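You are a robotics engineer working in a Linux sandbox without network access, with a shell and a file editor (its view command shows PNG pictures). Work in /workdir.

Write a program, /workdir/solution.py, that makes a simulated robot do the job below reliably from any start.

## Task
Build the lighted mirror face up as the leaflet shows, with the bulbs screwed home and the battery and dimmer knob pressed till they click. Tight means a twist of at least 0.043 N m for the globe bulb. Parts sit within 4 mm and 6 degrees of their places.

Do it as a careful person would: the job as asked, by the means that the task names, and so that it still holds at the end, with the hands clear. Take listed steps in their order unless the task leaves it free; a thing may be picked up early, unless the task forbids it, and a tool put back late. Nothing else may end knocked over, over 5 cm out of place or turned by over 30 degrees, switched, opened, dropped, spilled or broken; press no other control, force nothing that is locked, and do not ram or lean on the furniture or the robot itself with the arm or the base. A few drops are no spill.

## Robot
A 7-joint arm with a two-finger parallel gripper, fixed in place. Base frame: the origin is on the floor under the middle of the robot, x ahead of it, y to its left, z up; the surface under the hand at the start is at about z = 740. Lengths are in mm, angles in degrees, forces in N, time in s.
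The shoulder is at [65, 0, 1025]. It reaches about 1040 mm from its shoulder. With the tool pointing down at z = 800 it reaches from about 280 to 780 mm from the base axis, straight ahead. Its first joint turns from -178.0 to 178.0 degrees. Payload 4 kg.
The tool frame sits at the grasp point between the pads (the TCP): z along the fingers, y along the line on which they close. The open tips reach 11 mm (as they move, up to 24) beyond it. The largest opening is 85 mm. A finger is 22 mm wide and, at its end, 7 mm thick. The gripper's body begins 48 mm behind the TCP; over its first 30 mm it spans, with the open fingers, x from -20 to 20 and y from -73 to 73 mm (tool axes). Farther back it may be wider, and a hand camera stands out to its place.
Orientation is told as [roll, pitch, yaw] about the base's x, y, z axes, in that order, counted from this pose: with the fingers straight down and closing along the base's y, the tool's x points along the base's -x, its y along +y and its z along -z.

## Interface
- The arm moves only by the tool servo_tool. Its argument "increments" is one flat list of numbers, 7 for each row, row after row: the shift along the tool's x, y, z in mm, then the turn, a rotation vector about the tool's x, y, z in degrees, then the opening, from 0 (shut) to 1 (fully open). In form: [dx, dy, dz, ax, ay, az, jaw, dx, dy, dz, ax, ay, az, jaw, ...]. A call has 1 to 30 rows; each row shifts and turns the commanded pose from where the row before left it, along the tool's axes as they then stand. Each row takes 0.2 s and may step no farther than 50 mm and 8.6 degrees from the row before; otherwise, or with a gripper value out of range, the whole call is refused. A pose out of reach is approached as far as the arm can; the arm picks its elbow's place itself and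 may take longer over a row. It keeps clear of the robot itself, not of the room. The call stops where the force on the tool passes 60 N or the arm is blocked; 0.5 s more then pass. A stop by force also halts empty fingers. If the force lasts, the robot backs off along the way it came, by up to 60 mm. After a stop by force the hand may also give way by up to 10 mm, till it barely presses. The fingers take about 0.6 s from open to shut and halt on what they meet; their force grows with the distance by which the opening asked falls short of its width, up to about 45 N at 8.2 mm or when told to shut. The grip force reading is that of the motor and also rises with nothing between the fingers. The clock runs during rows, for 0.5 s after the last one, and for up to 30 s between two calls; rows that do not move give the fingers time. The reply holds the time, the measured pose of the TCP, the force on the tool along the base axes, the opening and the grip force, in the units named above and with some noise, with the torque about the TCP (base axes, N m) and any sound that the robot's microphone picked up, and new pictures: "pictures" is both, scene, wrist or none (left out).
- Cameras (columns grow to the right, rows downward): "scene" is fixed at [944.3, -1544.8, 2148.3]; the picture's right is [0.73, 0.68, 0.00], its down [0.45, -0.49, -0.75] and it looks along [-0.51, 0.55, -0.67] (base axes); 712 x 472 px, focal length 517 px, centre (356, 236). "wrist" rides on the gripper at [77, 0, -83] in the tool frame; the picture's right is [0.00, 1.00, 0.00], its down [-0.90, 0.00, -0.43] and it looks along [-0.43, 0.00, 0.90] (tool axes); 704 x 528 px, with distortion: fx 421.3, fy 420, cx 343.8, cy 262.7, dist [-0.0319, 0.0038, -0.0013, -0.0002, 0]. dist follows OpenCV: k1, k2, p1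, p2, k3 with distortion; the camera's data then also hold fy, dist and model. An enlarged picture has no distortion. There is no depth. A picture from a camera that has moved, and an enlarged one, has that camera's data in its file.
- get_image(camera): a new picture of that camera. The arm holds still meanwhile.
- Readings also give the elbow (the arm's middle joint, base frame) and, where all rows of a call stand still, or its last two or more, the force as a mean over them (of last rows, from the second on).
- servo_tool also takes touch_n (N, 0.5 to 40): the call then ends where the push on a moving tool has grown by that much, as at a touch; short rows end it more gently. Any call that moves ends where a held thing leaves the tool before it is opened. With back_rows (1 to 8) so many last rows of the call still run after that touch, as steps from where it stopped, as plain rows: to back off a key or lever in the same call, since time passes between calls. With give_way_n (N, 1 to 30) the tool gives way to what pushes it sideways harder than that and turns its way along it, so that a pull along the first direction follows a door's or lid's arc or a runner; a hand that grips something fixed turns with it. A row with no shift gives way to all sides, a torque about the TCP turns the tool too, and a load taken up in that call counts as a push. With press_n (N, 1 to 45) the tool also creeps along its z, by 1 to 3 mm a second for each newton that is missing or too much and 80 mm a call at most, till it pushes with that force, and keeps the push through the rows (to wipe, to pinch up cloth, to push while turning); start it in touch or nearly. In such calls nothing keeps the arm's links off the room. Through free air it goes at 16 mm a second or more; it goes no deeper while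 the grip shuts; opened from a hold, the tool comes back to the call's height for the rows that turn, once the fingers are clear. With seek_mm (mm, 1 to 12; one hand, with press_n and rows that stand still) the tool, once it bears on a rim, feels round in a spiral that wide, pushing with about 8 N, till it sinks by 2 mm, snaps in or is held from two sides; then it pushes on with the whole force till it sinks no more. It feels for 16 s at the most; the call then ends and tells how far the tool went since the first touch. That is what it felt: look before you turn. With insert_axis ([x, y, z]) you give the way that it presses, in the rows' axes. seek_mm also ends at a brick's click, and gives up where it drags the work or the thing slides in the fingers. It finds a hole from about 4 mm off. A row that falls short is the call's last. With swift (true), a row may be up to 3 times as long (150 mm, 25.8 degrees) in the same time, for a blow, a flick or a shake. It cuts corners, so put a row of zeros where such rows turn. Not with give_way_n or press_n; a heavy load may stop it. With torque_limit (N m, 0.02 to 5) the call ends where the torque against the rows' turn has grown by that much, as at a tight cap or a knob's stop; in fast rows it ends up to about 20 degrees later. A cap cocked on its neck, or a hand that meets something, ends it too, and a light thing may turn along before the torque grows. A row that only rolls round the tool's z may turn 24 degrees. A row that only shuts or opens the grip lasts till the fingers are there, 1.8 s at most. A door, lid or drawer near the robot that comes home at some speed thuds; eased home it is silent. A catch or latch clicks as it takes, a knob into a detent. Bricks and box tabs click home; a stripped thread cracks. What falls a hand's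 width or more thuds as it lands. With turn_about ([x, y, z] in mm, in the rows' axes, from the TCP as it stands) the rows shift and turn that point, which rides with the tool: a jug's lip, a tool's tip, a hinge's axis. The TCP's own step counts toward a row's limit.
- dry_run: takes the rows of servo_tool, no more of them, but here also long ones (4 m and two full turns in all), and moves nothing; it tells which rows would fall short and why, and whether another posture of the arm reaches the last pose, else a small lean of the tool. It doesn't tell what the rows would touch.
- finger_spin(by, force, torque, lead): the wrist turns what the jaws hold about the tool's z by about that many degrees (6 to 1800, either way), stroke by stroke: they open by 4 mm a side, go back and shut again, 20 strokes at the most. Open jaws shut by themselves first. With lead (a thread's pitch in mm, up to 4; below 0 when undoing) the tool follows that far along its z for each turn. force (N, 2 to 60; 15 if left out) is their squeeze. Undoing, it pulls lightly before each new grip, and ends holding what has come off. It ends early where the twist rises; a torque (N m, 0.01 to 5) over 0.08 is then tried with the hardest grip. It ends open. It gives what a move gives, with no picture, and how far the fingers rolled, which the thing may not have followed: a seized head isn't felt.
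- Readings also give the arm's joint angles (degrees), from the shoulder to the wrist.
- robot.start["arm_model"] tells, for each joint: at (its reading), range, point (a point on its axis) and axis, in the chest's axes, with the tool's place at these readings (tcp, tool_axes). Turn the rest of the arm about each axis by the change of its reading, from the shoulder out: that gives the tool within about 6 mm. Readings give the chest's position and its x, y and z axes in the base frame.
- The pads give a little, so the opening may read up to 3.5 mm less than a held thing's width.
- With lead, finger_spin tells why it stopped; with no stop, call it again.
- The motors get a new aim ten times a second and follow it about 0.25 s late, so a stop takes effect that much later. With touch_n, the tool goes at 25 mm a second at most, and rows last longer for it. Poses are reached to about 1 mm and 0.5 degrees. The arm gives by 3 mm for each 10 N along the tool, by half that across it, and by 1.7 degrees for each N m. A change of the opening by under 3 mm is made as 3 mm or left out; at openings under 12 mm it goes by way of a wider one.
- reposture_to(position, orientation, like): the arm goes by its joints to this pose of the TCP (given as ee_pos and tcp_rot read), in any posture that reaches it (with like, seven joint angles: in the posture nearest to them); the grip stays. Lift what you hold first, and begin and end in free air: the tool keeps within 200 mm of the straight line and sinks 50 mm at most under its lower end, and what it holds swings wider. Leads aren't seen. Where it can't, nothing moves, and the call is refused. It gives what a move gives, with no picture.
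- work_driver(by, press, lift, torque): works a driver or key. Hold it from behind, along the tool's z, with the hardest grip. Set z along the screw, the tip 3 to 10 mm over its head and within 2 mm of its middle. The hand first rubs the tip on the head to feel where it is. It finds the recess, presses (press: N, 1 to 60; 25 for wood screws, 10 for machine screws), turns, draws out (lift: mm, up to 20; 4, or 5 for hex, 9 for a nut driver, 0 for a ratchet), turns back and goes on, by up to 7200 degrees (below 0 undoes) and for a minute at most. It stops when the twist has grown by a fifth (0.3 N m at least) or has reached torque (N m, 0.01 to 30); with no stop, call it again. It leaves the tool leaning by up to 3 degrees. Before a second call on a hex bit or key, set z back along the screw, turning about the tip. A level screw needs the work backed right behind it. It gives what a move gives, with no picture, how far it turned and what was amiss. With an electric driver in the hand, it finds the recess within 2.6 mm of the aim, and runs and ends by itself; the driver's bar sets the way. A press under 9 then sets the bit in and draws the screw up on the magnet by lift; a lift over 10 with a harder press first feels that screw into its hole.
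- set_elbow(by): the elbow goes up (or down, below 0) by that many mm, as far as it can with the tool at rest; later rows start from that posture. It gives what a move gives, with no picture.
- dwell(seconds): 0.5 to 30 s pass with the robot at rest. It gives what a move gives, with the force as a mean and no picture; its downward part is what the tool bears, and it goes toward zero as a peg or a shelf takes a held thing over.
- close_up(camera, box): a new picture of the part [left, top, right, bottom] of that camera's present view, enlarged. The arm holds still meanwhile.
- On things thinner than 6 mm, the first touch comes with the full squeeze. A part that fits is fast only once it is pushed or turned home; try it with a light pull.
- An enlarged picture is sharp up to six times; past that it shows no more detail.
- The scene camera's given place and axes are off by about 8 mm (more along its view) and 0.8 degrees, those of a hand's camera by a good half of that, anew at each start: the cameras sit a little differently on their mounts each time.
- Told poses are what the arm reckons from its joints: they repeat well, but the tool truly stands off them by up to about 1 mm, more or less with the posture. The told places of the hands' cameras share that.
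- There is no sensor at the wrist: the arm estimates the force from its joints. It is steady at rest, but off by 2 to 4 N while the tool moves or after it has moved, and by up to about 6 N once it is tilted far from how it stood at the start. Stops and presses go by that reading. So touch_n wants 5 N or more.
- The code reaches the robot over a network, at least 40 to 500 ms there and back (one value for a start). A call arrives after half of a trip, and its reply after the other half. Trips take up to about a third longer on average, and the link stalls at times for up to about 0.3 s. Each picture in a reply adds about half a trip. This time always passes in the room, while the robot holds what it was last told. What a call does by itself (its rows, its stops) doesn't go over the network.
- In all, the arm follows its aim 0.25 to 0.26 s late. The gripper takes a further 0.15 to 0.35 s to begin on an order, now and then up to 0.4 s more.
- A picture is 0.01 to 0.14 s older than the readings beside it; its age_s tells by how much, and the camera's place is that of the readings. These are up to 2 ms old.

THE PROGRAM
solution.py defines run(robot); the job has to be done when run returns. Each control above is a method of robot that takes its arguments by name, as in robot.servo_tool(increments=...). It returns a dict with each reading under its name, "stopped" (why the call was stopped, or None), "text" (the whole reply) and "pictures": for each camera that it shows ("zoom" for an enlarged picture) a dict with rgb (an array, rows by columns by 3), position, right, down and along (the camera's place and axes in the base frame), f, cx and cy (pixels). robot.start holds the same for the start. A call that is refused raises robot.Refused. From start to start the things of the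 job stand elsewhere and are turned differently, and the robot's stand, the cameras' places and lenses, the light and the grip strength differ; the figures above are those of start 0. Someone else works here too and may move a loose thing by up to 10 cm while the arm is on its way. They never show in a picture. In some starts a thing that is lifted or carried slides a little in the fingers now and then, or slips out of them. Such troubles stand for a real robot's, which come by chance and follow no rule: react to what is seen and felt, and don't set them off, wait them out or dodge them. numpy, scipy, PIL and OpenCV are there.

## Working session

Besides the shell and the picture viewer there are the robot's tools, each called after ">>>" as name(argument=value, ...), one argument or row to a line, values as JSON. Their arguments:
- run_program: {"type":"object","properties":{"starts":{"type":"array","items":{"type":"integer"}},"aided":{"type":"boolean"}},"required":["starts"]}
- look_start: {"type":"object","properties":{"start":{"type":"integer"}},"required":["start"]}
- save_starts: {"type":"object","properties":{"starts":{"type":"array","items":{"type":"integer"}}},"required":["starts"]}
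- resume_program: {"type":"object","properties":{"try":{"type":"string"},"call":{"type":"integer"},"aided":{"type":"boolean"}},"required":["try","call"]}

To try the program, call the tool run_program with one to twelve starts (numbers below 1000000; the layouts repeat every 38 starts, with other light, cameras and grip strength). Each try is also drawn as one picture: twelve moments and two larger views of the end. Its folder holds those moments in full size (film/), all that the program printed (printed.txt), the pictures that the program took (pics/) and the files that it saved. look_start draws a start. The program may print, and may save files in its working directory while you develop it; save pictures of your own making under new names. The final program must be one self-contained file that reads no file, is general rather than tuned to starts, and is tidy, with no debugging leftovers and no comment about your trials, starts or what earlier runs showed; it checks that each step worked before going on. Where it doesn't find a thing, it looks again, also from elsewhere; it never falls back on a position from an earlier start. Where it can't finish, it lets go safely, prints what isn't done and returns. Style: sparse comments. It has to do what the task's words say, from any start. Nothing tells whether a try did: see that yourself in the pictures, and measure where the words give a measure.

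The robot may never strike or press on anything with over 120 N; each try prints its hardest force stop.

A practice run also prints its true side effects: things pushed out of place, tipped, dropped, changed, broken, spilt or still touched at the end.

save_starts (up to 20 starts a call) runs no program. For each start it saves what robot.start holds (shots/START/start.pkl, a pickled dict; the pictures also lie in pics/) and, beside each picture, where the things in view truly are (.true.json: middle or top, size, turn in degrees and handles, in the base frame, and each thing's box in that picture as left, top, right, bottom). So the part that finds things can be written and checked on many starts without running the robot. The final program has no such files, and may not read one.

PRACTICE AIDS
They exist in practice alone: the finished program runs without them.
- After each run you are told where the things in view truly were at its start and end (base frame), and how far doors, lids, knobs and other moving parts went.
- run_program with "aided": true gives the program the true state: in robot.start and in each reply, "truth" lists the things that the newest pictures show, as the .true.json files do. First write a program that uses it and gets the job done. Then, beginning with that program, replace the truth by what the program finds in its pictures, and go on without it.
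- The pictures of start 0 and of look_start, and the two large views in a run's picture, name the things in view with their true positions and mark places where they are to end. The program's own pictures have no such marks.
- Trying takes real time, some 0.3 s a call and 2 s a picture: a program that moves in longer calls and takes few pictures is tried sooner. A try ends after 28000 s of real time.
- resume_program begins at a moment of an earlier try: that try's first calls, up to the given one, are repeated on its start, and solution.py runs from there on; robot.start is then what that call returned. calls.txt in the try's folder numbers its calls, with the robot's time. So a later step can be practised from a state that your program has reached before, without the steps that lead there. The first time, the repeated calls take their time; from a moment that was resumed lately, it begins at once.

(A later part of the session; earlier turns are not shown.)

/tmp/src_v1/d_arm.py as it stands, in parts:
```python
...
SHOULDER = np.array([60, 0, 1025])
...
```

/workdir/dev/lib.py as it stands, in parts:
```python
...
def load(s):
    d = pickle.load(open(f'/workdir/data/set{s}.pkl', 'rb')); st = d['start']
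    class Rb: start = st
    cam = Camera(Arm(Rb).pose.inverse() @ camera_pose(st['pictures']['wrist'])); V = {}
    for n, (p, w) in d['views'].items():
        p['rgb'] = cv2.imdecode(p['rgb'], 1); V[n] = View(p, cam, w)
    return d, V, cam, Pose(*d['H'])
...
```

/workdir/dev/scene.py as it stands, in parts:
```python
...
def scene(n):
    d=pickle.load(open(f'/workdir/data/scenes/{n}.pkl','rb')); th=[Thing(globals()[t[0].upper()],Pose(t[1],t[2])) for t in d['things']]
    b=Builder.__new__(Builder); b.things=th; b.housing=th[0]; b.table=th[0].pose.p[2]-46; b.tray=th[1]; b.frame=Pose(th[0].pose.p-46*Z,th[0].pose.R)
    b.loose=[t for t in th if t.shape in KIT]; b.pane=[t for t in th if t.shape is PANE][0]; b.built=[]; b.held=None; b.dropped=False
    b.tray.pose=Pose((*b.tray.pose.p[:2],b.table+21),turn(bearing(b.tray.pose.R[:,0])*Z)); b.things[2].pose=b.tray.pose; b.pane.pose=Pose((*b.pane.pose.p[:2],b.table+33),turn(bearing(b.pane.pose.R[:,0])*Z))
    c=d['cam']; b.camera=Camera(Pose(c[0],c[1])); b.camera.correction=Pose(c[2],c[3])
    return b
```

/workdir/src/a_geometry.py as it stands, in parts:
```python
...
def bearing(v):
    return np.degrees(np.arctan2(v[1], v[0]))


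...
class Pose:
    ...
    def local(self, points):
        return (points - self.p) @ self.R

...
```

```bash
cd /workdir; cat dev/panestudy.py dev/studysum.py dev/scene.py dev/debug.py; cat dev/kin.py; cat dev/lib.py; ls data data/scenes | head -80; ls runs | tail -30
```

```text
def run(robot):
    b = Builder(robot)
    b.explore()
    b.see_pane()
    b.arm.jaw = 22
    out = {}
    fixed = b.but(b.pane, b.housing, *b.loose)
    for x, yaw in product(range(-90, 91, 15), (5, 10, 15, 20, 25, 30, 36, 42, 48)):
        pinch, lift, hung, lowering = b.pane_moves(x, yaw)
        poses = [*pinch, *lift, hung, *lowering]
        room = min(map(ease, poses))
        gap = min(b.gaps([*pinch, *lowering], 22, fixed).min(), b.gaps([*lift, hung], 3, fixed).min(), b.gaps(pinch, 22, [b.housing]).min())
        texts = []
        if room > -8:
            for path in b.arm.glides(pinch[0], 0):
                rest = [*pinch[1:], *lift, hung.moved(20 * Z), hung.moved(-14 * Z), *lowering]
                rows = b.arm.rows([*path, *rest], 400, 45)
                texts.append((len(path), len(rows), robot.dry_run(increments=np.ravel(rows).tolist())['text']))
                if 'every row' in texts[-1][2]:
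                    break
        out[x, yaw] = room, gap, texts
    pickle.dump(out, open('study.pkl', 'wb'))
import pickle,sys,re,glob
run=sys.argv[1]; L=[]
for s in sys.argv[2:]:
    o=pickle.load(open(f'/workdir/runs/{run}_start{s}/study.pkl','rb')); lines=[f'layout {s}'.ljust(58)]
    xs=sorted({k[0] for k in o}); lines.append('    '+''.join(f'{x:4d}' for x in xs)+'  ')
    for yaw in sorted({k[1] for k in o}):
        l=f'{yaw:3d} '
        for x in xs:
            room,gap,T=o[x,yaw]
            if not T: c='.'
            elif 'every row' in T[-1][2]: c='OK' if room>0 else 'ok'
            else:
                best=max(T,key=lambda t:int(re.search(r'\(row (\d+)',t[2]).group(1))-t[0])
                row=int(re.search(r'\(row (\d+)',best[2]).group(1))-best[0]
                c=('b' if 'body' in best[2] else 'j' if 'joint' in best[2] else 'r' if 'reach' in best[2].split(';')[0] else '?')+str(max(row,0))
            l+=(c+('!' if gap<-.5 else '')).rjust(4)
        lines.append(l+'  ')
    L.append(lines)
for i in range(0,len(L),3):
    for ls in zip(*L[i:i+3]): print(*ls)
"""offline Builders from stored scenes: data/scenes/N.pkl = dict(things=[(name,p,R)], cam, start)"""
__name__='x'; exec(open('/workdir/dev/grab.py').read())
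import os
Bench.told=lambda s,t:f"{t.shape.name}@{np.round(s.frame.local(t.pose.p)).astype(int)} t{angle(t.pose.R[:, 2], Z):.0f}"
def store(run):
    def hook(ns):
        def f(s,*a,**k):
            c=s.camera; os.makedirs('/workdir/data/scenes',exist_ok=True)
            pickle.dump(dict(things=[(t.shape.name,t.pose.p.copy(),t.pose.R.copy()) for t in s.things],cam=(c.mount.p,c.mount.R,c.correction.p,c.correction.R)),open(f"/workdir/data/scenes/{run.split('start')[1]}.pkl",'wb')); raise SystemExit
        ns['Builder'].install=f
    replay(run,hook)
def scene(n):
    d=pickle.load(open(f'/workdir/data/scenes/{n}.pkl','rb')); th=[Thing(globals()[t[0].upper()],Pose(t[1],t[2])) for t in d['things']]
    b=Builder.__new__(Builder); b.things=th; b.housing=th[0]; b.table=th[0].pose.p[2]-46; b.tray=th[1]; b.frame=Pose(th[0].pose.p-46*Z,th[0].pose.R)
    b.loose=[t for t in th if t.shape in KIT]; b.pane=[t for t in th if t.shape is PANE][0]; b.built=[]; b.held=None; b.dropped=False
    b.tray.pose=Pose((*b.tray.pose.p[:2],b.table+21),turn(bearing(b.tray.pose.R[:,0])*Z)); b.things[2].pose=b.tray.pose; b.pane.pose=Pose((*b.pane.pose.p[:2],b.table+33),turn(bearing(b.pane.pose.R[:,0])*Z))
    c=d['cam']; b.camera=Camera(Pose(c[0],c[1])); b.camera.correction=Pose(c[2],c[3])
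    return b

import pickle, sys, time, traceback
np.set_printoptions(suppress=True, precision=2, linewidth=200)
LOG = open('log.txt', 'w'); CALLS = []; TRUTH = []; RESUME = None
def say(*a):
    print(f'[{len(CALLS)}]', *[round(float(x), 2) if isinstance(x, (float, np.floating)) else x for x in a], file=LOG, flush=True)
class Recorder:
    def __init__(s, robot):
        s.robot, s.start, s.Refused, s.old = robot, robot.start, robot.Refused, []
        if RESUME: s.start, s.old = pickle.load(open(f'/workdir/runs/{RESUME[0]}/calls.pkl', 'rb')); s.old = s.old[:RESUME[1]]
    def live(s, name, k):
        if len(CALLS) >= len(s.old): return getattr(s.robot, name)(**k)
        n, _, o, who = s.old[len(CALLS)]; assert n == name, (len(CALLS), n, name, who)
        if o is None: raise s.Refused()
        return {**o, 'pictures': {n: {**p, 'rgb': cv2.imdecode(p['rgb'], 1)} for n, p in o['pictures'].items()}}
    def __getattr__(s, name):
        def call(**k):
            who = [f.name for f in traceback.extract_stack()[:-1]][-5:]
            try: o = s.live(name, k)
            except s.Refused as e:
                CALLS.append((name, k, None, who)); say('REFUSED', name, e); raise
            c = dict(o); c['pictures'] = {n: {**p, 'rgb': cv2.imencode('.png', p['rgb'])[1]} for n, p in o.get('pictures', {}).items()}
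            if name != 'get_image': c.pop('truth', None)
            elif 'truth' in o: TRUTH[:] = o['truth']
            CALLS.append((name, k, c, who))
            if o.get('stopped') and 'as much as' not in o['stopped'] and 'twist' not in o['stopped']: say('STOPPED', o['stopped'])
            if 'heard' in o['text']: say('HEARD', [l for l in o['text'].split('\n') if 'heard' in l])
            if 'out of reach' in o['text'] and name != 'dry_run': say('REACH', [l for l in o['text'].split('\n') if 'out of reach' in l])
            return o
        return call
_run = run
def run(robot):
    t = time.time()
    try: _run(Recorder(robot))
    finally:
        say('real time', time.time() - t, 'cpu', time.process_time())
        pickle.dump((dict(robot.start), CALLS), open('calls.pkl', 'wb'))
def _told(self, th):
    key = {'battery': 'pack'}.get(th.shape.name, th.shape.name); c = th.pose((0, 0, {'bulb': -8, 'pane': -1.5}.get(th.shape.name, 0)))
    where = f"{th.shape.name}@{np.round(self.frame.local(th.pose.p)).astype(int)} t{angle(th.pose.R[:, 2], Z):.0f}"
    t = min([t for t in TRUTH if t['name'].endswith(key)], key=lambda t: norm(c - t['centre']), default=None)
    if t is None or norm(c - t['centre']) > 30: return where
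    return where + f"/{t['tilt']} err{np.round(c - t['centre'], 1)}" + (f" yaw{wrap(2 * (bearing(th.pose.R[:, 0]) - t['yaw'])) / 2:.1f}" if key in ('pack', 'pane') else '')
Bench.told = _told
import numpy as np, pickle
from scipy.spatial.transform import Rotation as Rot
class Kin:
    def __init__(s, st):
        m = st['arm_model']; C = np.array(st['chest axes']).T; o = np.array(st['chest position'])
        s.q0 = np.array(m['at']); s.lim = np.array(m['range'])
        s.pt = np.array(m['point']) @ C.T + o; s.ax = np.array(m['axis']) @ C.T; s.ax /= np.linalg.norm(s.ax, axis=1)[:, None]
        s.tcp = C @ m['tcp'] + o; s.R = C @ np.array(m['tool_axes']).T
        s.K = np.array([np.cross(np.eye(3), a) for a in s.ax]); s.K2 = s.K @ s.K
    def fk(s, q):
        R = np.eye(3); t = np.zeros(3); P = []; A = []
        for i, d in enumerate(np.radians(q - s.q0)):
            P.append(R @ s.pt[i] + t); A.append(R @ s.ax[i])
            Ri = np.eye(3) + np.sin(d) * s.K[i] + (1 - np.cos(d)) * s.K2[i]
            t = t + R @ (s.pt[i] - Ri @ s.pt[i]); R = R @ Ri
        return R @ s.tcp + t, R @ s.R, np.array(P), np.array(A)
    def ik(s, p, R, q, n=60):
        q = np.array(q, float)
        for _ in range(n):
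            p1, R1, P, A = s.fk(q)
            e = np.r_[(p - p1) / 300, Rot.from_matrix(R @ R1.T).as_rotvec()]
            if np.abs(e).max() < 2e-3: return q
            J = np.r_[np.cross(A, p1 - P).T / 300, A.T]
            d = np.degrees(J.T @ np.linalg.solve(J @ J.T + 1e-3 * np.eye(6), e))
            q = np.clip(q + d * min(1, 25 / np.abs(d).max()), s.lim[:, 0], s.lim[:, 1])
    def margin(s, q):
        return np.minimum(q - s.lim[:, 0], s.lim[:, 1] - q).min()
    def follow(s, path, q):
        out = []
        for p, R in path:
            q = s.ik(p, R, q, 25)
            if q is None: return None
            out.append(q)
        return out
import glob, pickle, time, sys
for f in sorted(glob.glob('/workdir/src/[a-y]_*.py')): exec(compile(open(f).read(), f, 'exec'))
np.set_printoptions(suppress=True, precision=2, linewidth=170)
def load(s):
    d = pickle.load(open(f'/workdir/data/set{s}.pkl', 'rb')); st = d['start']
    class Rb: start = st
    cam = Camera(Arm(Rb).pose.inverse() @ camera_pose(st['pictures']['wrist'])); V = {}
    for n, (p, w) in d['views'].items():
        p['rgb'] = cv2.imdecode(p['rgb'], 1); V[n] = View(p, cam, w)
    return d, V, cam, Pose(*d['H'])
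def draw(v, things, others=(), k=2, box=None):
    im = v.rgb[:, :, ::-1].copy(); im[~v.clear] = im[~v.clear] // 2 + np.array([60, 0, 60], np.uint8)
    im = cv2.resize(im, None, fx=k, fy=k, interpolation=cv2.INTER_CUBIC)
    for t in things:
        for p in v.project(t.pose(shown(t, v, others)[:, 0])): cv2.circle(im, tuple(np.round(((p + .5) * k - .5) * 8).astype(int)), 9, (0, 0, 255), -1, cv2.LINE_AA, 3)
    if box is not None:
        c = ((v.project(box[0]) + .5) * k).astype(int); r = int(box[1]); im = cv2.copyMakeBorder(im, 900, 900, 900, 900, 0); c = np.clip(c + 900, r, 9000); im = im[c[1] - r:c[1] + r, c[0] - r:c[0] + r]
    return im
def sheet(ims, cols, out='/tmp/a.png'):
    ims = list(ims)
    while len(ims) % cols: ims.append(ims[0] * 0)
    cv2.imwrite(out, np.vstack([np.hstack(ims[i:i + cols]) for i in range(0, len(ims), cols)]))
def calibrated(s):
    d, V, cam, H = load(s); h = Thing(HOUSING, H.moved(786 * Z)); vs = [V[n] for n in V if n[0] in 'fc']
    fit(h, vs, 10, (.01, .01, 3), reach=6, free_camera=True); a = fit(h, vs, 10, (.01, .01, 3), reach=2, free_camera=True)
    cam.doubt = .8
    for v in V.values(): v.mask_fingers(.8)
    return d, V, cam, H, h, a
class Replay:
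    """feeds recorded replies back, so that explore() can be re-run offline"""
    class Refused(Exception): pass
    def __init__(s, folder):
        s.start, s.calls = pickle.load(open(f'/workdir/runs/{folder}/calls.pkl', 'rb')); s.i = 0
    def reply(s, i):
        o = dict(s.calls[i][2]); o['pictures'] = {n: {**p, 'rgb': cv2.imdecode(p['rgb'], 1)} for n, p in o['pictures'].items()}; return o
    def view(s, i, cam):
        w = next(c[2]['grip_width'] for c in s.calls[i::-1] if c[2] and 'grip_width' in c[2])
        return View(s.reply(i)['pictures']['wrist'], cam, w)
    def __getattr__(s, name):
        def call(**k):
            assert s.calls[s.i][0] == name, (s.i, name, s.calls[s.i][0]); s.i += 1
            if s.calls[s.i - 1][2] is None: raise s.Refused()
            return s.reply(s.i - 1)
        return call
def say(*a): print(*[round(float(x), 2) if isinstance(x, (float, np.floating)) else x for x in a])
def rebind(things):
    for t in things: t.shape = globals()[t.shape.name.upper()]
def compare(th, T):
    key = {'battery': 'pack'}.get(th.shape.name, th.shape.name); c = th.pose((0, 0, -8 * (th.shape is BULB)))
    t = min([t for t in T if t['name'].endswith(key)], key=lambda t: norm(c - t['centre']), default=None)
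    if t is None: return 'no truth'
    return f"{th.shape.name} err {np.round(c - t['centre'], 1)} tilt {angle(th.pose.R[:, 2], Z):.0f}/{t['tilt']}" + (f" yaw {wrap(2 * (bearing(th.pose.R[:, 0]) - t['yaw'])) / 2:.1f}" if key == 'pack' else '')
def replay(folder, hook=None, stop=None):
    """re-run that try's own solution.py offline; hook(ns) may patch it"""
    src = open(f'/workdir/runs/{folder}/solution.py').read().split('import pickle, sys, time, traceback')[0]
    ns = {}; exec(src, ns); r = Replay(folder); ns['say'] = lambda *a: None; ns['Bench'].told = lambda s, t: ''; ns['replay'] = r
    if hook: hook(ns)
    try: ns['run'](r)
    except (SystemExit, IndexError): pass
    return ns
data:
ex22.pkl
ex24.pkl
ex33.pkl
grab_024_start1_track.pkl
grab_024_start24_track.pkl
grab_030_start0_track.pkl
grab_030_start33_track.pkl
scenes
set1.pkl
set24.pkl
set7.pkl
track21.pkl

data/scenes:
0.pkl
1.pkl
10.pkl
11.pkl
12.pkl
13.pkl
14.pkl
15.pkl
16.pkl
17.pkl
18.pkl
19.pkl
2.pkl
20.pkl
21.pkl
22.pkl
23.pkl
24.pkl
25.pkl
26.pkl
27.pkl
28.pkl
29.pkl
3.pkl
30.pkl
31.pkl
32.pkl
33.pkl
34.pkl
35.pkl
36.pkl
37.pkl
4.pkl
5.pkl
6.pkl
7.pkl
8.pkl
9.pkl
029_start64
029_start65
029_start66
029_start67
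029_start68
029_start69
029_start70
029_start72
029_start73
029_start75
030_start0
030_start2
030_start20
030_start22
030_start24
030_start33
030_start36
030_start7
031_start1
031_start12
031_start15
031_start16
031_start17
031_start20
031_start22
031_start28
031_start29
031_start31
031_start32
031_start35
```

```bash
cd /workdir; python dev/studysum.py 031 31 32 35 20 22 28; python - <<'E'
import pickle
o=pickle.load(open('/workdir/runs/031_start35/study.pkl','rb'))
for k in [(-30,10),(15,15),(60,20),(90,25),(-30,5),(60,10),(90,15)]:
    print(k,o[k][:2]); 
    for t in o[k][2]: print('   ',t)
E
```

```text
layout 31                                                  layout 32                                                  layout 35                                                 
     -90 -75 -60 -45 -30 -15   0  15  30  45  60  75  90        -90 -75 -60 -45 -30 -15   0  15  30  45  60  75  90        -90 -75 -60 -45 -30 -15   0  15  30  45  60  75  90  
  5   b3  b5  b5   .   .   .   .   .   .   .   .   .   .     5   b0  b3  b3  b5  b5  b5   .   .   .   .   .   .   .     5   b3  b3  b5  b5  b5   .   .   .   .   .   .   .   .  
 10   b3  b3  b4  b5  b5   .   .   .   .   .   .   .   .    10   b0  b0  b3  b3  b3  b4  b5  b5   .   .   .   .   .    10   b3  b3  b3  b5  b5  b5  b5   .   .   .   .   .   .  
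 15   b0  b3  b3  b3  b4  b4  b5   .   .   .   .   .   .    15   b0  b0  b0  b0  b3  b3  b3  b3  b4  b5  b5   .   .    15   b0  b0  b3  b3  b4  b3  b3  b5  b5   .   .   .   .  
 20   b0  b0  b0  b0  b3  b3  b4  b4  b5  b5   .   .   .    20   b0  b0  b0  b0  b0  b0  b3  b3  b4  b3  b4  b5  b5    20   b0  b0  b0  b1  b3  b3  b4  b4  b5  b5  b5  b5   .  
 25   b0  b0  b0  b0  b0  b3  b3  b4  b4  b5  b5  b5   .    25   b0  b0  b0  b0  b0  b0  b0  b0  b3  b3  b3  b4  b4    25   b0  b0  b0  b0  b0  b0  b3  b3  b4  b4  b5  b5  b5  
 30  b0! b0!  b0  b0  b0  b0  b3  b3  b4  b4  b4  b5  b5    30   .!  .!  b0  b0  b0  b0  b0  b0  b0  b1  b3  b3  b4    30  b0! b0!  b0  b0  b0  b0  b0  b3  b3  b4  b4  b4  b5  
 36  b0! b0! b0! b0!  b0  b0  b0  b0  b3  b3  b3  b4  OK    36   .!  .!  .!  .!  b0  b0  b0  b0  b0  b0  b0  b3  b3    36   .!  .! b0! b0!  b0  b0  b0  b0  b0  b3  b3  b4  b4  
 42   .!  .!  .! b0! b0! b0!  b0  b0  b0  b0  b3  b3  b4    42   .!  .!  .!  .!  .!  .!  b0  b0  b0  b0  b0  b0  b0    42   .!  .!  .!  .!  .! b0!  b0  b0  b0  b0  b0  b3  b3  
 48   .!  .!  .!  .!  .! b0! b0! b0! b0! b0! b0! b0! b3!    48   .!  .!  .!  .!  .!  .!  .!  .! b0! b0! b0! b0! b0!    48   .!  .!  .!  .!  .!  .!  .! b0! b0! b0! b0! b0! b0!  
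layout 20                                                  layout 22                                                  layout 28                                                 
     -90 -75 -60 -45 -30 -15   0  15  30  45  60  75  90        -90 -75 -60 -45 -30 -15   0  15  30  45  60  75  90        -90 -75 -60 -45 -30 -15   0  15  30  45  60  75  90  
  5    .   .   .   .   .   .   .   .   .   .   .   .   .     5    .   .   .   .   .   .   .   .   .   .   .   .   .     5   b3  b3  b3  OK  OK  OK  OK  OK  OK  OK  ok   .   .  
 10   b5  b5   .   .   .   .   .   .   .   .   .   .   .    10    .   .   .   .   .   .   .   .   .   .   .   .   .    10   b0  b0  b0  b3  b3  OK  OK  OK  OK  OK  OK  OK  ok  
 15   b3  b3  b5  b5   .   .   .   .   .   .   .   .   .    15   b5   .   .   .   .   .   .   .   .   .   .   .   .    15   b0  b0  b0  b0  b0  b3  OK  OK  OK  OK  OK  OK  OK  
 20   b0  b3  b4  b4  b5  b5   .   .   .   .   .   .   .    20   b4  b5  b5   .   .   .   .   .   .   .   .   .   .    20    .  b0  b0  b0  b0  b0  b4  b4  OK  OK  OK  OK  OK  
 25   b0  b0  b3  b3  b4  b4  b5  b5  b5   .   .   .   .    25   b3  b4  b4  b5  b5   .   .   .   .   .   .   .   .    25    .   .   .  b0  b0  j0  b0  b0  b4  b4  OK  OK  OK  
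 30  b0! b0!  b0  b3  b3  b3  b4  b5  b5  b5  b5   .   .    30  b3! b4!  b4  b4  b5  b5  b5  b5   .   .   .   .   .    30   .!  .!   .   .   .  b0  b0  b0  b0  b0  b3  b4  OK  
 36  b0! b0! b0! b0!  b0  b3  b3  b4  b4  OK  OK  OK  ok    36  b0! b3! b3! b3!  b4  OK  OK  OK  OK  b5   .   .   .    36   .!  .!  .!  .!   .   .   .   .  b0  b0  b0  b0  b3  
 42  b0! b0! b0! b0! b0! b0!  b0  b3  b3  b4  OK  OK  OK    42  b0! b0! b0! b3! b3! b4!  b4  OK  OK  OK  OK  OK  ok    42   .!  .!  .!  .!  .!  .!   .   .   .   .  b0  b0  b0  
 48   .!  .! b0! b0! b0! b0! b0! b0! b3! b3! b4! OK! OK!    48  b0! b0! b0! b0! b0! b3! b4! b4! OK! OK! OK! OK! OK!    48   .!  .!  .!  .!  .!  .!  .!  .!  .!  .!  .!  .! b0!  
(-30, 10) (np.float64(9.648947787863762), np.float64(2.6350562661881636))
    (8, 18, "would fall short: row 13, 14, 15, 16, 17, 18 (row 13: the arm would meet the robot's body; short by 28.0 mm and 0.0 degrees; no clear posture reaches the last pose from here; it does with the tool turned by [2.0, -13.0, -8.0] degrees about the base axes)")
    (7, 17, 'would fall short: row 6, 7, 8, 9, 10, 11, 12, 13, 14, 15, 16, 17 (row 6: joint 6, 7 at its end (1 is at the shoulder); short by 17.0 mm and 23.0 degrees; no clear posture reaches the last pose from here; it does with the tool turned by [2.0, -13.0, -8.0] degrees about the base axes)')
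(15, 15) (np.float64(4.148667037063092), np.float64(1.9865769472802182))
    (8, 18, "would fall short: row 13, 14, 15, 16, 17, 18 (row 13: the arm would meet the robot's body; short by 45.0 mm and 0.0 degrees; no clear posture reaches the last pose from here; it does with the tool turned by [1.0, -13.0, -7.0] degrees about the base axes)")
    (7, 17, "would fall short: row 5, 6, 7, 8, 9, 10, 11, 12, 13, 14, 15, 16, 17 (row 5: the arm would meet the robot's body; short by 3.0 mm and 4.0 degrees; no clear posture reaches the last pose from here; it does with the tool turned by [1.0, -13.0, -7.0] degrees about the base axes)")
(60, 20) (np.float64(-1.1793464016521824), np.float64(2.1156507094120265))
    (8, 18, "would fall short: row 13, 14, 15, 16, 17, 18 (row 13: the arm would meet the robot's body; short by 62.0 mm and 0.0 degrees; no clear posture reaches the last pose from here; it does with the tool turned by [0.0, -13.0, -7.0] degrees about the base axes)")
    (7, 17, "would fall short: row 6, 7, 8, 9, 10, 11, 12, 13, 14, 15, 16, 17 (row 6: the arm would meet the robot's body; short by 16.0 mm and 24.0 degrees; no clear posture reaches the last pose from here; it does with the tool turned by [0.0, -13.0, -7.0] degrees about the base axes)")
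(90, 25) (np.float64(-0.5428114069091805), np.float64(2.0671572620181102))
    (8, 18, "would fall short: row 13, 14, 15, 16, 17, 18 (row 13: the arm would meet the robot's body; short by 60.0 mm and 0.0 degrees; no clear posture reaches the last pose from here; it does with the tool turned by [0.0, -14.0, -6.0] degrees about the base axes)")
    (8, 18, "would fall short: row 6, 7, 8, 9, 10, 11, 12, 13, 14, 15, 16, 17, 18 (row 6: the arm would meet the robot's body; short by 3.0 mm and 4.0 degrees; no clear posture reaches the last pose from here; it does with the tool turned by [0.0, -14.0, -6.0] degrees about the base axes)")
(-30, 5) (np.float64(-6.254839794961796), np.float64(3.203634612019755))
    (8, 18, "would fall short: row 13, 14, 15, 16, 17, 18 (row 13: the arm would meet the robot's body; short by 57.0 mm and 0.0 degrees; no clear posture reaches the last pose from here; it does with the tool turned by [2.0, -12.0, -8.0] degrees about the base axes)")
    (7, 17, 'would fall short: row 6, 7, 8, 9, 10, 11, 12, 13, 14, 15, 16, 17 (row 6: joint 6, 7 at its end (1 is at the shoulder); short by 17.0 mm and 22.0 degrees; no clear posture reaches the last pose from here; it does with the tool turned by [2.0, -12.0, -8.0] degrees about the base axes)')
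(60, 10) (np.float64(-32.87213356563082), np.float64(2.605347487453784))
(90, 15) (np.float64(-30.832328449993383), np.float64(1.9828845317364099))
```

```bash
cd /workdir; ls runs/030_start36 runs/030_start36/film | head -40; grep -n "pane\|probe\|lifted" runs/030_start36/log.txt | head -20; python - <<'E'
exec(open('/workdir/dev/scene.py').read())
for n in range(38):
    b=scene(n); print(n, np.round(b.frame.local(np.zeros(3))[:2]), round(bearing(b.frame.R[:,0]),1), 'mast', np.round(b.frame.local(np.array([-55,170,0]))[:2]), 'shoulder', np.round(b.frame.local(SHOULDER)))
E
```

```text
runs/030_start36:
calls.pkl
calls.txt
film
film.png
log.txt
pics
printed.txt
solution.py

runs/030_start36/film:
00_0s.png
01_36s.png
02_95s.png
03_138s.png
04_193s.png
05_275s.png
06_387s.png
07_536s.png
08_820s.png
09_988s.png
10_1188s.png
11_1416s.png
6:[36] pane 0.84 [-294.77  -25.55   33.02] [0.07 0.01 0.07]
44:[68] ===== the pane 119.3
45:[74] pane pane@[-294  -24   33] t0/0 err[-0.6  0.4  0.5] yaw0.0 0.77 [-294.2   -24.89  -16.21]
46:[76] pane plan -30 15
47:[80] pane edge 0.71 [-0.56 -0.23 -0.8 ]
48:[84] lifted 2.7 [108.3, 72.9, -12.7, 71.8, 98.9, 88.9, 129.1] [0.56 0.88 0.35] [1.2, 1.9, -3.6]
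49:[87] probe 0.13 [-0.06 -0.06  0.1 ] [-0.16  0.06  0.25]
50:[98] pane pane@[-1  0 49] t0/0 err[-0.9 -0.1  0.1] yaw-0.3 0.58 [-1.8   0.1  -0.39]
0 [ 148. -613.] -44.9 mast [ -11. -532.] shoulder [ 191. -573.  284.]
1 [ 102. -563.] -45.3 mast [ -57. -482.] shoulder [ 145. -522.  284.]
2 [ 104. -615.] -45.2 mast [ -56. -535.] shoulder [ 146. -573.  285.]
3 [  50. -566.] -45.0 mast [-109. -484.] shoulder [  92. -523.  285.]
4 [  50. -665.] -45.0 mast [-109. -584.] shoulder [  93. -624.  285.]
5 [ 164. -675.] -44.9 mast [   6. -594.] shoulder [ 207. -633.  285.]
6 [  99. -666.] -44.9 mast [ -60. -585.] shoulder [ 142. -624.  285.]
7 [  56. -608.] -44.0 mast [-102. -524.] shoulder [  99. -567.  285.]
8 [ 149. -616.] -45.0 mast [ -10. -535.] shoulder [ 192. -574.  285.]
9 [ 105. -615.] -45.4 mast [ -55. -535.] shoulder [ 146. -573.  285.]
10 [ 101. -666.] -45.1 mast [ -58. -585.] shoulder [ 144. -624.  285.]
11 [  95. -667.] -44.6 mast [ -63. -584.] shoulder [ 139. -624.  285.]
12 [  52. -565.] -45.1 mast [-108. -484.] shoulder [  94. -523.  285.]
13 [  -2. -715.] -44.9 mast [-161. -633.] shoulder [  41. -673.  285.]
14 [ 109. -622.] -45.3 mast [ -51. -541.] shoulder [ 151. -579.  285.]
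15 [ 200. -565.] -45.0 mast [  40. -483.] shoulder [ 242. -523.  284.]
16 [ 199. -666.] -44.8 mast [  40. -584.] shoulder [ 241. -624.  285.]
17 [  59. -550.] -45.6 mast [-101. -471.] shoulder [ 100. -508.  285.]
18 [  -2. -665.] -44.8 mast [-161. -583.] shoulder [  40. -623.  285.]
19 [  -0. -616.] -45.0 mast [-159. -534.] shoulder [  42. -574.  285.]
20 [  50. -516.] -45.1 mast [-109. -435.] shoulder [  93. -473.  285.]
21 [ 201. -666.] -45.1 mast [  42. -584.] shoulder [ 244. -623.  285.]
22 [  -1. -517.] -45.0 mast [-161. -436.] shoulder [  42. -474.  285.]
23 [   2. -665.] -45.1 mast [-158. -583.] shoulder [  44. -623.  284.]
24 [ 179. -716.] -45.7 mast [  19. -637.] shoulder [ 221. -674.  285.]
25 [  32. -673.] -45.6 mast [-128. -593.] shoulder [  73. -630.  285.]
26 [ 149. -716.] -44.9 mast [ -10. -635.] shoulder [ 192. -674.  285.]
27 [  73. -666.] -45.1 mast [ -86. -585.] shoulder [ 115. -623.  285.]
28 [ 199. -567.] -45.0 mast [  40. -486.] shoulder [ 242. -525.  285.]
29 [  -1. -616.] -45.0 mast [-161. -535.] shoulder [  42. -574.  285.]
30 [ 148. -616.] -44.8 mast [ -11. -534.] shoulder [ 190. -574.  285.]
31 [  98. -516.] -44.9 mast [ -61. -435.] shoulder [ 142. -474.  285.]
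32 [ 150. -516.] -45.0 mast [  -9. -435.] shoulder [ 193. -474.  285.]
33 [  51. -616.] -45.1 mast [-108. -535.] shoulder [  93. -574.  285.]
34 [  -1. -666.] -45.0 mast [-160. -584.] shoulder [  42. -624.  285.]
35 [ 129. -513.] -46.5 mast [ -32. -436.] shoulder [ 172. -471.  284.]
36 [ 115. -663.] -46.1 mast [ -45. -584.] shoulder [ 156. -620.  285.]
37 [  46. -565.] -44.7 mast [-113. -483.] shoulder [  90. -523.  285.]
```

View /workdir/runs/030_start36/film.png

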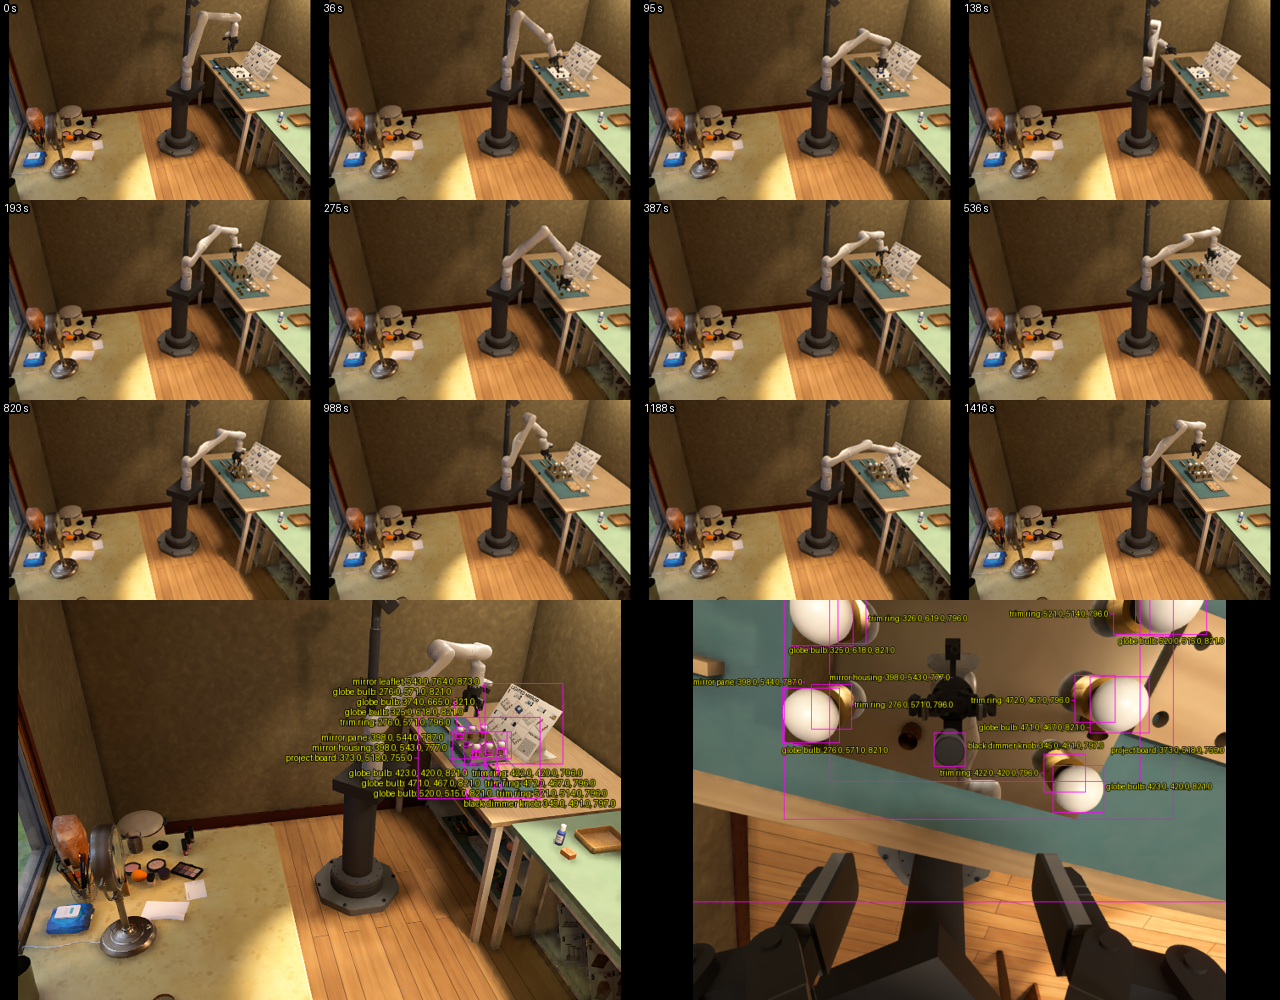

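>>> look_start(
  start=32,
)

```text
clock: 0.0
ee_pos: [99.4, 449.1, 1042.9]
tcp_rot: [0.0, 0.0, 0.0]
wrist_force: [0.0, 0.0, 0.0]
moment: [0.0, 0.0, 0.0]
grip_width: 85.3
gripper_force: 0.1
joint angles: [84.8, 20.0, 0.0, 82.5, 0.0, 77.5, 95.2]
elbow: [78.0, 143.0, 1420.1]
chest position: [0.1, 0.0, 1024.6]
chest axes: [[1.0, 0.0, 0.0], [0.0, 1.0, 0.0], [0.0, 0.0, 1.0]]
pictures: runs/032_start32/pics/000_scene.png, runs/032_start32/pics/000_wrist.png
```

View /workdir/runs/032_start32/pics/000_scene.png

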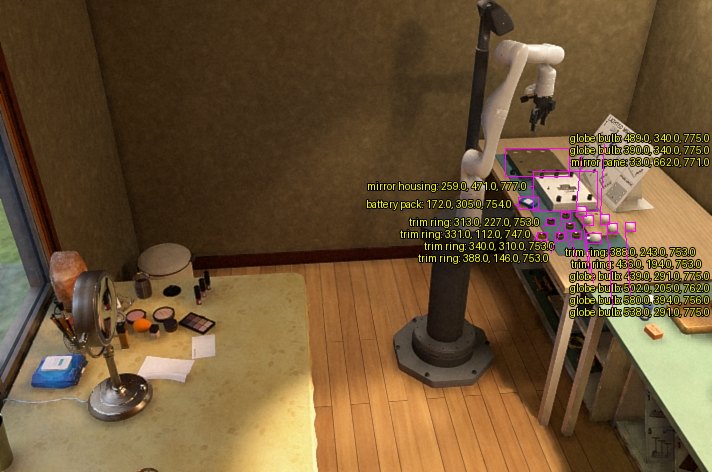

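```bash
cd /workdir; cat dev/grab.py dev/ed.py; cat /tmp/g2.py; grep -n "track" runs/030_start0/log.txt | tail -40; cat runs/030_start0/printed.txt | head -30
```

```text
"""grab.py run method : replays a run and stores the state at each call of that Builder method in /tmp/grab_RUN.pkl"""
exec(open('/workdir/dev/lib.py').read())
def grab(run, method, keep=lambda *a: True):
    REC=[]
    def hook(ns):
        old=getattr(ns['Builder'],method)
        def f(s,*a,**k):
            r=ns['replay']; T=r.calls[r.i-1][2].get('truth') or []
            vs=[v for x in a if isinstance(x,list) for v in x if isinstance(v,ns['View'])]
            ts=[x for x in a if isinstance(x,ns['Thing'])]
            idx=[next(i for i in range(r.i-1,-1,-1) if r.calls[i][0]=='get_image' and np.allclose(r.calls[i][2]['pictures']['wrist']['position'],v.told.p)) for v in vs]
            pk=lambda t:(t.shape.name,t.pose.p.copy(),t.pose.R.copy())
            c=s.camera
            REC.append(dict(i=r.i,things=[pk(t) for t in s.things],built=[s.things.index(t) for t in s.built],args=[pk(t) for t in ts],views=idx,T=T,cam=(c.mount.p,c.mount.R,c.correction.p,c.correction.R),held=s.held and pk(s.held)))
            return old(s,*a,**k)
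        setattr(ns['Builder'],method,f)
    replay(run,hook); pickle.dump(REC,open(f'/workdir/data/grab_{run}_{method}.pkl','wb')); return REC
def unpack(r,rec):
    c=rec['cam']; cam=Camera(Pose(c[0],c[1])); cam.correction=Pose(c[2],c[3]); cam.doubt=.6
    mk=lambda t:Thing(globals()[t[0].upper()],Pose(t[1],t[2]))
    return [mk(t) for t in rec['things']],[mk(t) for t in rec['args']],[r.view(i,cam) for i in rec['views']]
if __name__=='__main__' and len(sys.argv)>2: print(len(grab(sys.argv[1],sys.argv[2])))
def sub(path, old, new):
    path='/workdir/src/'+path
    s=open(path).read(); assert s.count(old)==1,(path,old[:70],s.count(old)); open(path,'w').write(s.replace(old,new))
def between(path, a, b, new):
    path='/workdir/src/'+path
    s=open(path).read(); assert s.count(a)==1,(a,s.count(a)); i=s.index(a); j=s.index(b,i+1) if b else len(s); open(path,'w').write(s[:i]+new+s[j:])
A,B,C,D,E,F,G,H='a_geometry.py b_parts.py c_vision.py d_arm.py e_find.py f_bench.py g_handler.py h_builder.py'.split()
__name__='x'; exec(open('/workdir/dev/grab.py').read())
run=sys.argv[1]; r=Replay(run); REC=pickle.load(open(f'data/grab_{run}_track.pkl','rb'))
want=list(map(int,sys.argv[2:])); ims=[]
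for rec in REC:
    if rec['i'] in want:
        th,args,vs=unpack(r,rec); h=th[0]
        socks=sorted(SOCKETS,key=lambda s:-norm(h.pose((*s,0))-SHOULDER)); h.shape=housing_with(socks[:rec['nb']])
        T=[t for t in rec['T'] if 'housing' in t['name'] or 'pane' in t['name']]
        print(rec['i'],rec['nb'],h.pose.p,bearing(h.pose.R[:,0]),[(t['name'],t['centre'],t['yaw']) for t in T])
        for v in vs[-2:]: ims.append(draw(v,[h,*[th[i] for i in rec['built']]],th,k=1))
sheet(ims,2)
201:[383] track housing 0.53 [ 0.82 -0.78 -0.01] housing@[ 1  0 46] t0/0 err[ 0.8 -0.6  8.9]
223:[440] track tray 0.91 [-0.39 -0.22  0.01] tray@[255  35  21] t0
225:[442] track tray 0.89 [-0.05 -0.15  0.02] tray@[255  35  21] t0
232:[462] track housing 0.73 [-0.14  1.   -0.  ] housing@[ 0  1 46] t0/0 err[0.7 0.4 8.9]
234:[464] track housing 0.7 [-0.13  0.05 -0.  ] housing@[ 0  1 46] t0/0 err[0.5 0.5 8.9]
247:[489] track housing 0.5 [-0.53 -0.43 -0.  ] housing@[ 0  0 46] t0/0 err[0.  0.  8.9]
249:[491] track housing 0.38 [ 0.71 -0.35 -0.  ] housing@[ 1  0 46] t0/0 err[ 0.7 -0.3  8.9]
250:[497] track housing 0.57 [ 0.52 -0.22 -0.01] housing@[ 0  0 46] t0/0 err[ 0.5 -0.2  8.9]
252:[500] track housing 0.47 [ 0.53  1.74 -0.  ] housing@[ 0  2 46] t0/0 err[1.1 1.6 8.9]
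254:[502] track housing 0.27 [-3.72  3.42  0.  ] housing@[-5  0 46] t0/0 err[-3.2  3.3  8.9]
255:[508] track housing 0.3 [ 0.85 -0.59 -0.  ] housing@[ 1  0 46] t0/0 err[ 1.4 -0.8  8.9]
256:[514] track housing 0.27 [ 1.19 -0.7  -0.01] housing@[ 2  1 46] t0/0 err[ 1.7 -0.9  8.9]
264:[537] track housing 0.45 [ 0.52  1.6  -0.  ] housing@[ 0  2 46] t0/0 err[1.  1.4 8.9]
266:[539] track housing 0.28 [-3.73  3.04  0.  ] housing@[-4  0 46] t0/0 err[-3.2  2.9  8.9]
267:[545] track housing 0.31 [ 0.72 -0.67 -0.  ] housing@[ 1  0 46] t0/0 err[ 1.2 -0.8  8.9]
268:[551] track housing 0.25 [ 1.06 -0.53 -0.  ] housing@[ 2  1 46] t0/0 err[ 1.6 -0.7  8.9]
276:[574] track housing 0.51 [ 0.54  2.02 -0.  ] housing@[-1  2 46] t0/0 err[1.1 1.8 8.9]
278:[576] track housing 0.19 [-3.83  3.45  0.  ] housing@[-5  0 46] t0/0 err[-3.3  3.3  8.9]
279:[582] track housing 0.31 [ 0.71 -0.28 -0.01] housing@[ 1  1 46] t0/0 err[ 1.2 -0.4  8.9]
280:[588] track housing 0.23 [ 1.88 -3.1  -0.  ] housing@[ 4  2 46] t0/0 err[ 4.4 -1.1  8.9]
288:[611] track housing 0.15 [-3.21  4.29  0.  ] housing@[-5  4 46] t0/0 err[-0.7  6.3  8.9]
290:[613] track housing 0.31 [ 4.79  2.82 -0.  ] housing@[ 2  9 46] t0/0 err[7.3 4.8 8.9]
291:[619] track housing 0.19 [ 2.46 -4.05  0.  ] housing@[ 5  2 46] t0/0 err[ 5.  -2.1  8.9]
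292:[625] track housing 0.22 [ 1.5  -3.57 -0.  ] housing@[ 4  2 46] t0/0 err[ 4.  -1.6  8.9]
300:[648] track housing 0.51 [ 3.35 -5.33  0.  ] housing@[ 6  2 46] t0/0 err[ 5.8 -3.4  8.9]
302:[650] track housing 0.48 [ 3.17 -5.   -0.  ] housing@[ 6  2 46] t0/0 err[ 5.7 -3.   8.9]
303:[656] track housing 0.21 [ 2.69 -4.14  0.  ] housing@[ 5  2 46] t0/0 err[ 5.2 -2.2  8.9]
304:[662] track housing 0.23 [ 1.54 -3.52 -0.  ] housing@[ 4  2 46] t0/0 err[ 4.  -1.6  8.9]
312:[685] track housing 0.52 [ 3.04 -4.42  0.  ] housing@[ 6  2 46] t0/0 err[ 5.5 -2.5  8.9]
314:[687] track housing 0.25 [ 1.39  0.7  -0.  ] housing@[ 1  5 46] t0/0 err[3.9 2.7 8.9]
315:[693] track housing 0.21 [ 1.86 -4.12  0.  ] housing@[ 5  2 46] t0/0 err[ 4.4 -2.2  8.9]
316:[699] track housing 0.23 [ 1.76 -3.58 -0.  ] housing@[ 4  2 46] t0/0 err[ 4.2 -1.6  8.9]
324:[722] track housing 0.26 [-1.84  5.02  0.  ] housing@[-4  5 46] t0/0 err[0.6 7.  8.9]
326:[724] track housing 0.28 [ 4.85  3.24 -0.  ] housing@[ 1  9 46] t0/0 err[7.3 5.2 8.9]
327:[730] track housing 0.23 [ 2.04 -4.57  0.  ] housing@[ 5  1 46] t0/0 err[ 4.5 -2.6  8.9]
328:[736] track housing 0.26 [ 1.41 -2.79 -0.  ] housing@[ 3  2 46] t0/0 err[ 3.9 -0.8  8.9]
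336:[759] track housing 0.32 [-4.68  4.08  0.  ] housing@[-6  3 46] t0/0 err[-2.2  6.   8.9]
338:[761] track housing 0.42 [-4.53  4.4  -0.  ] housing@[-6  3 46] t0/0 err[-2.   6.4  8.9]
339:[767] track housing 0.22 [ 1.66 -4.56  0.  ] housing@[ 5  1 46] t0/0 err[ 4.2 -2.6  8.9]
340:[773] track housing 0.25 [ 1.81 -3.02 -0.  ] housing@[ 4  2 46] t0/0 err[ 4.3 -1.1  8.9]
Not done: the knob and all that follows it in the leaflet (the housing was not found again).
```

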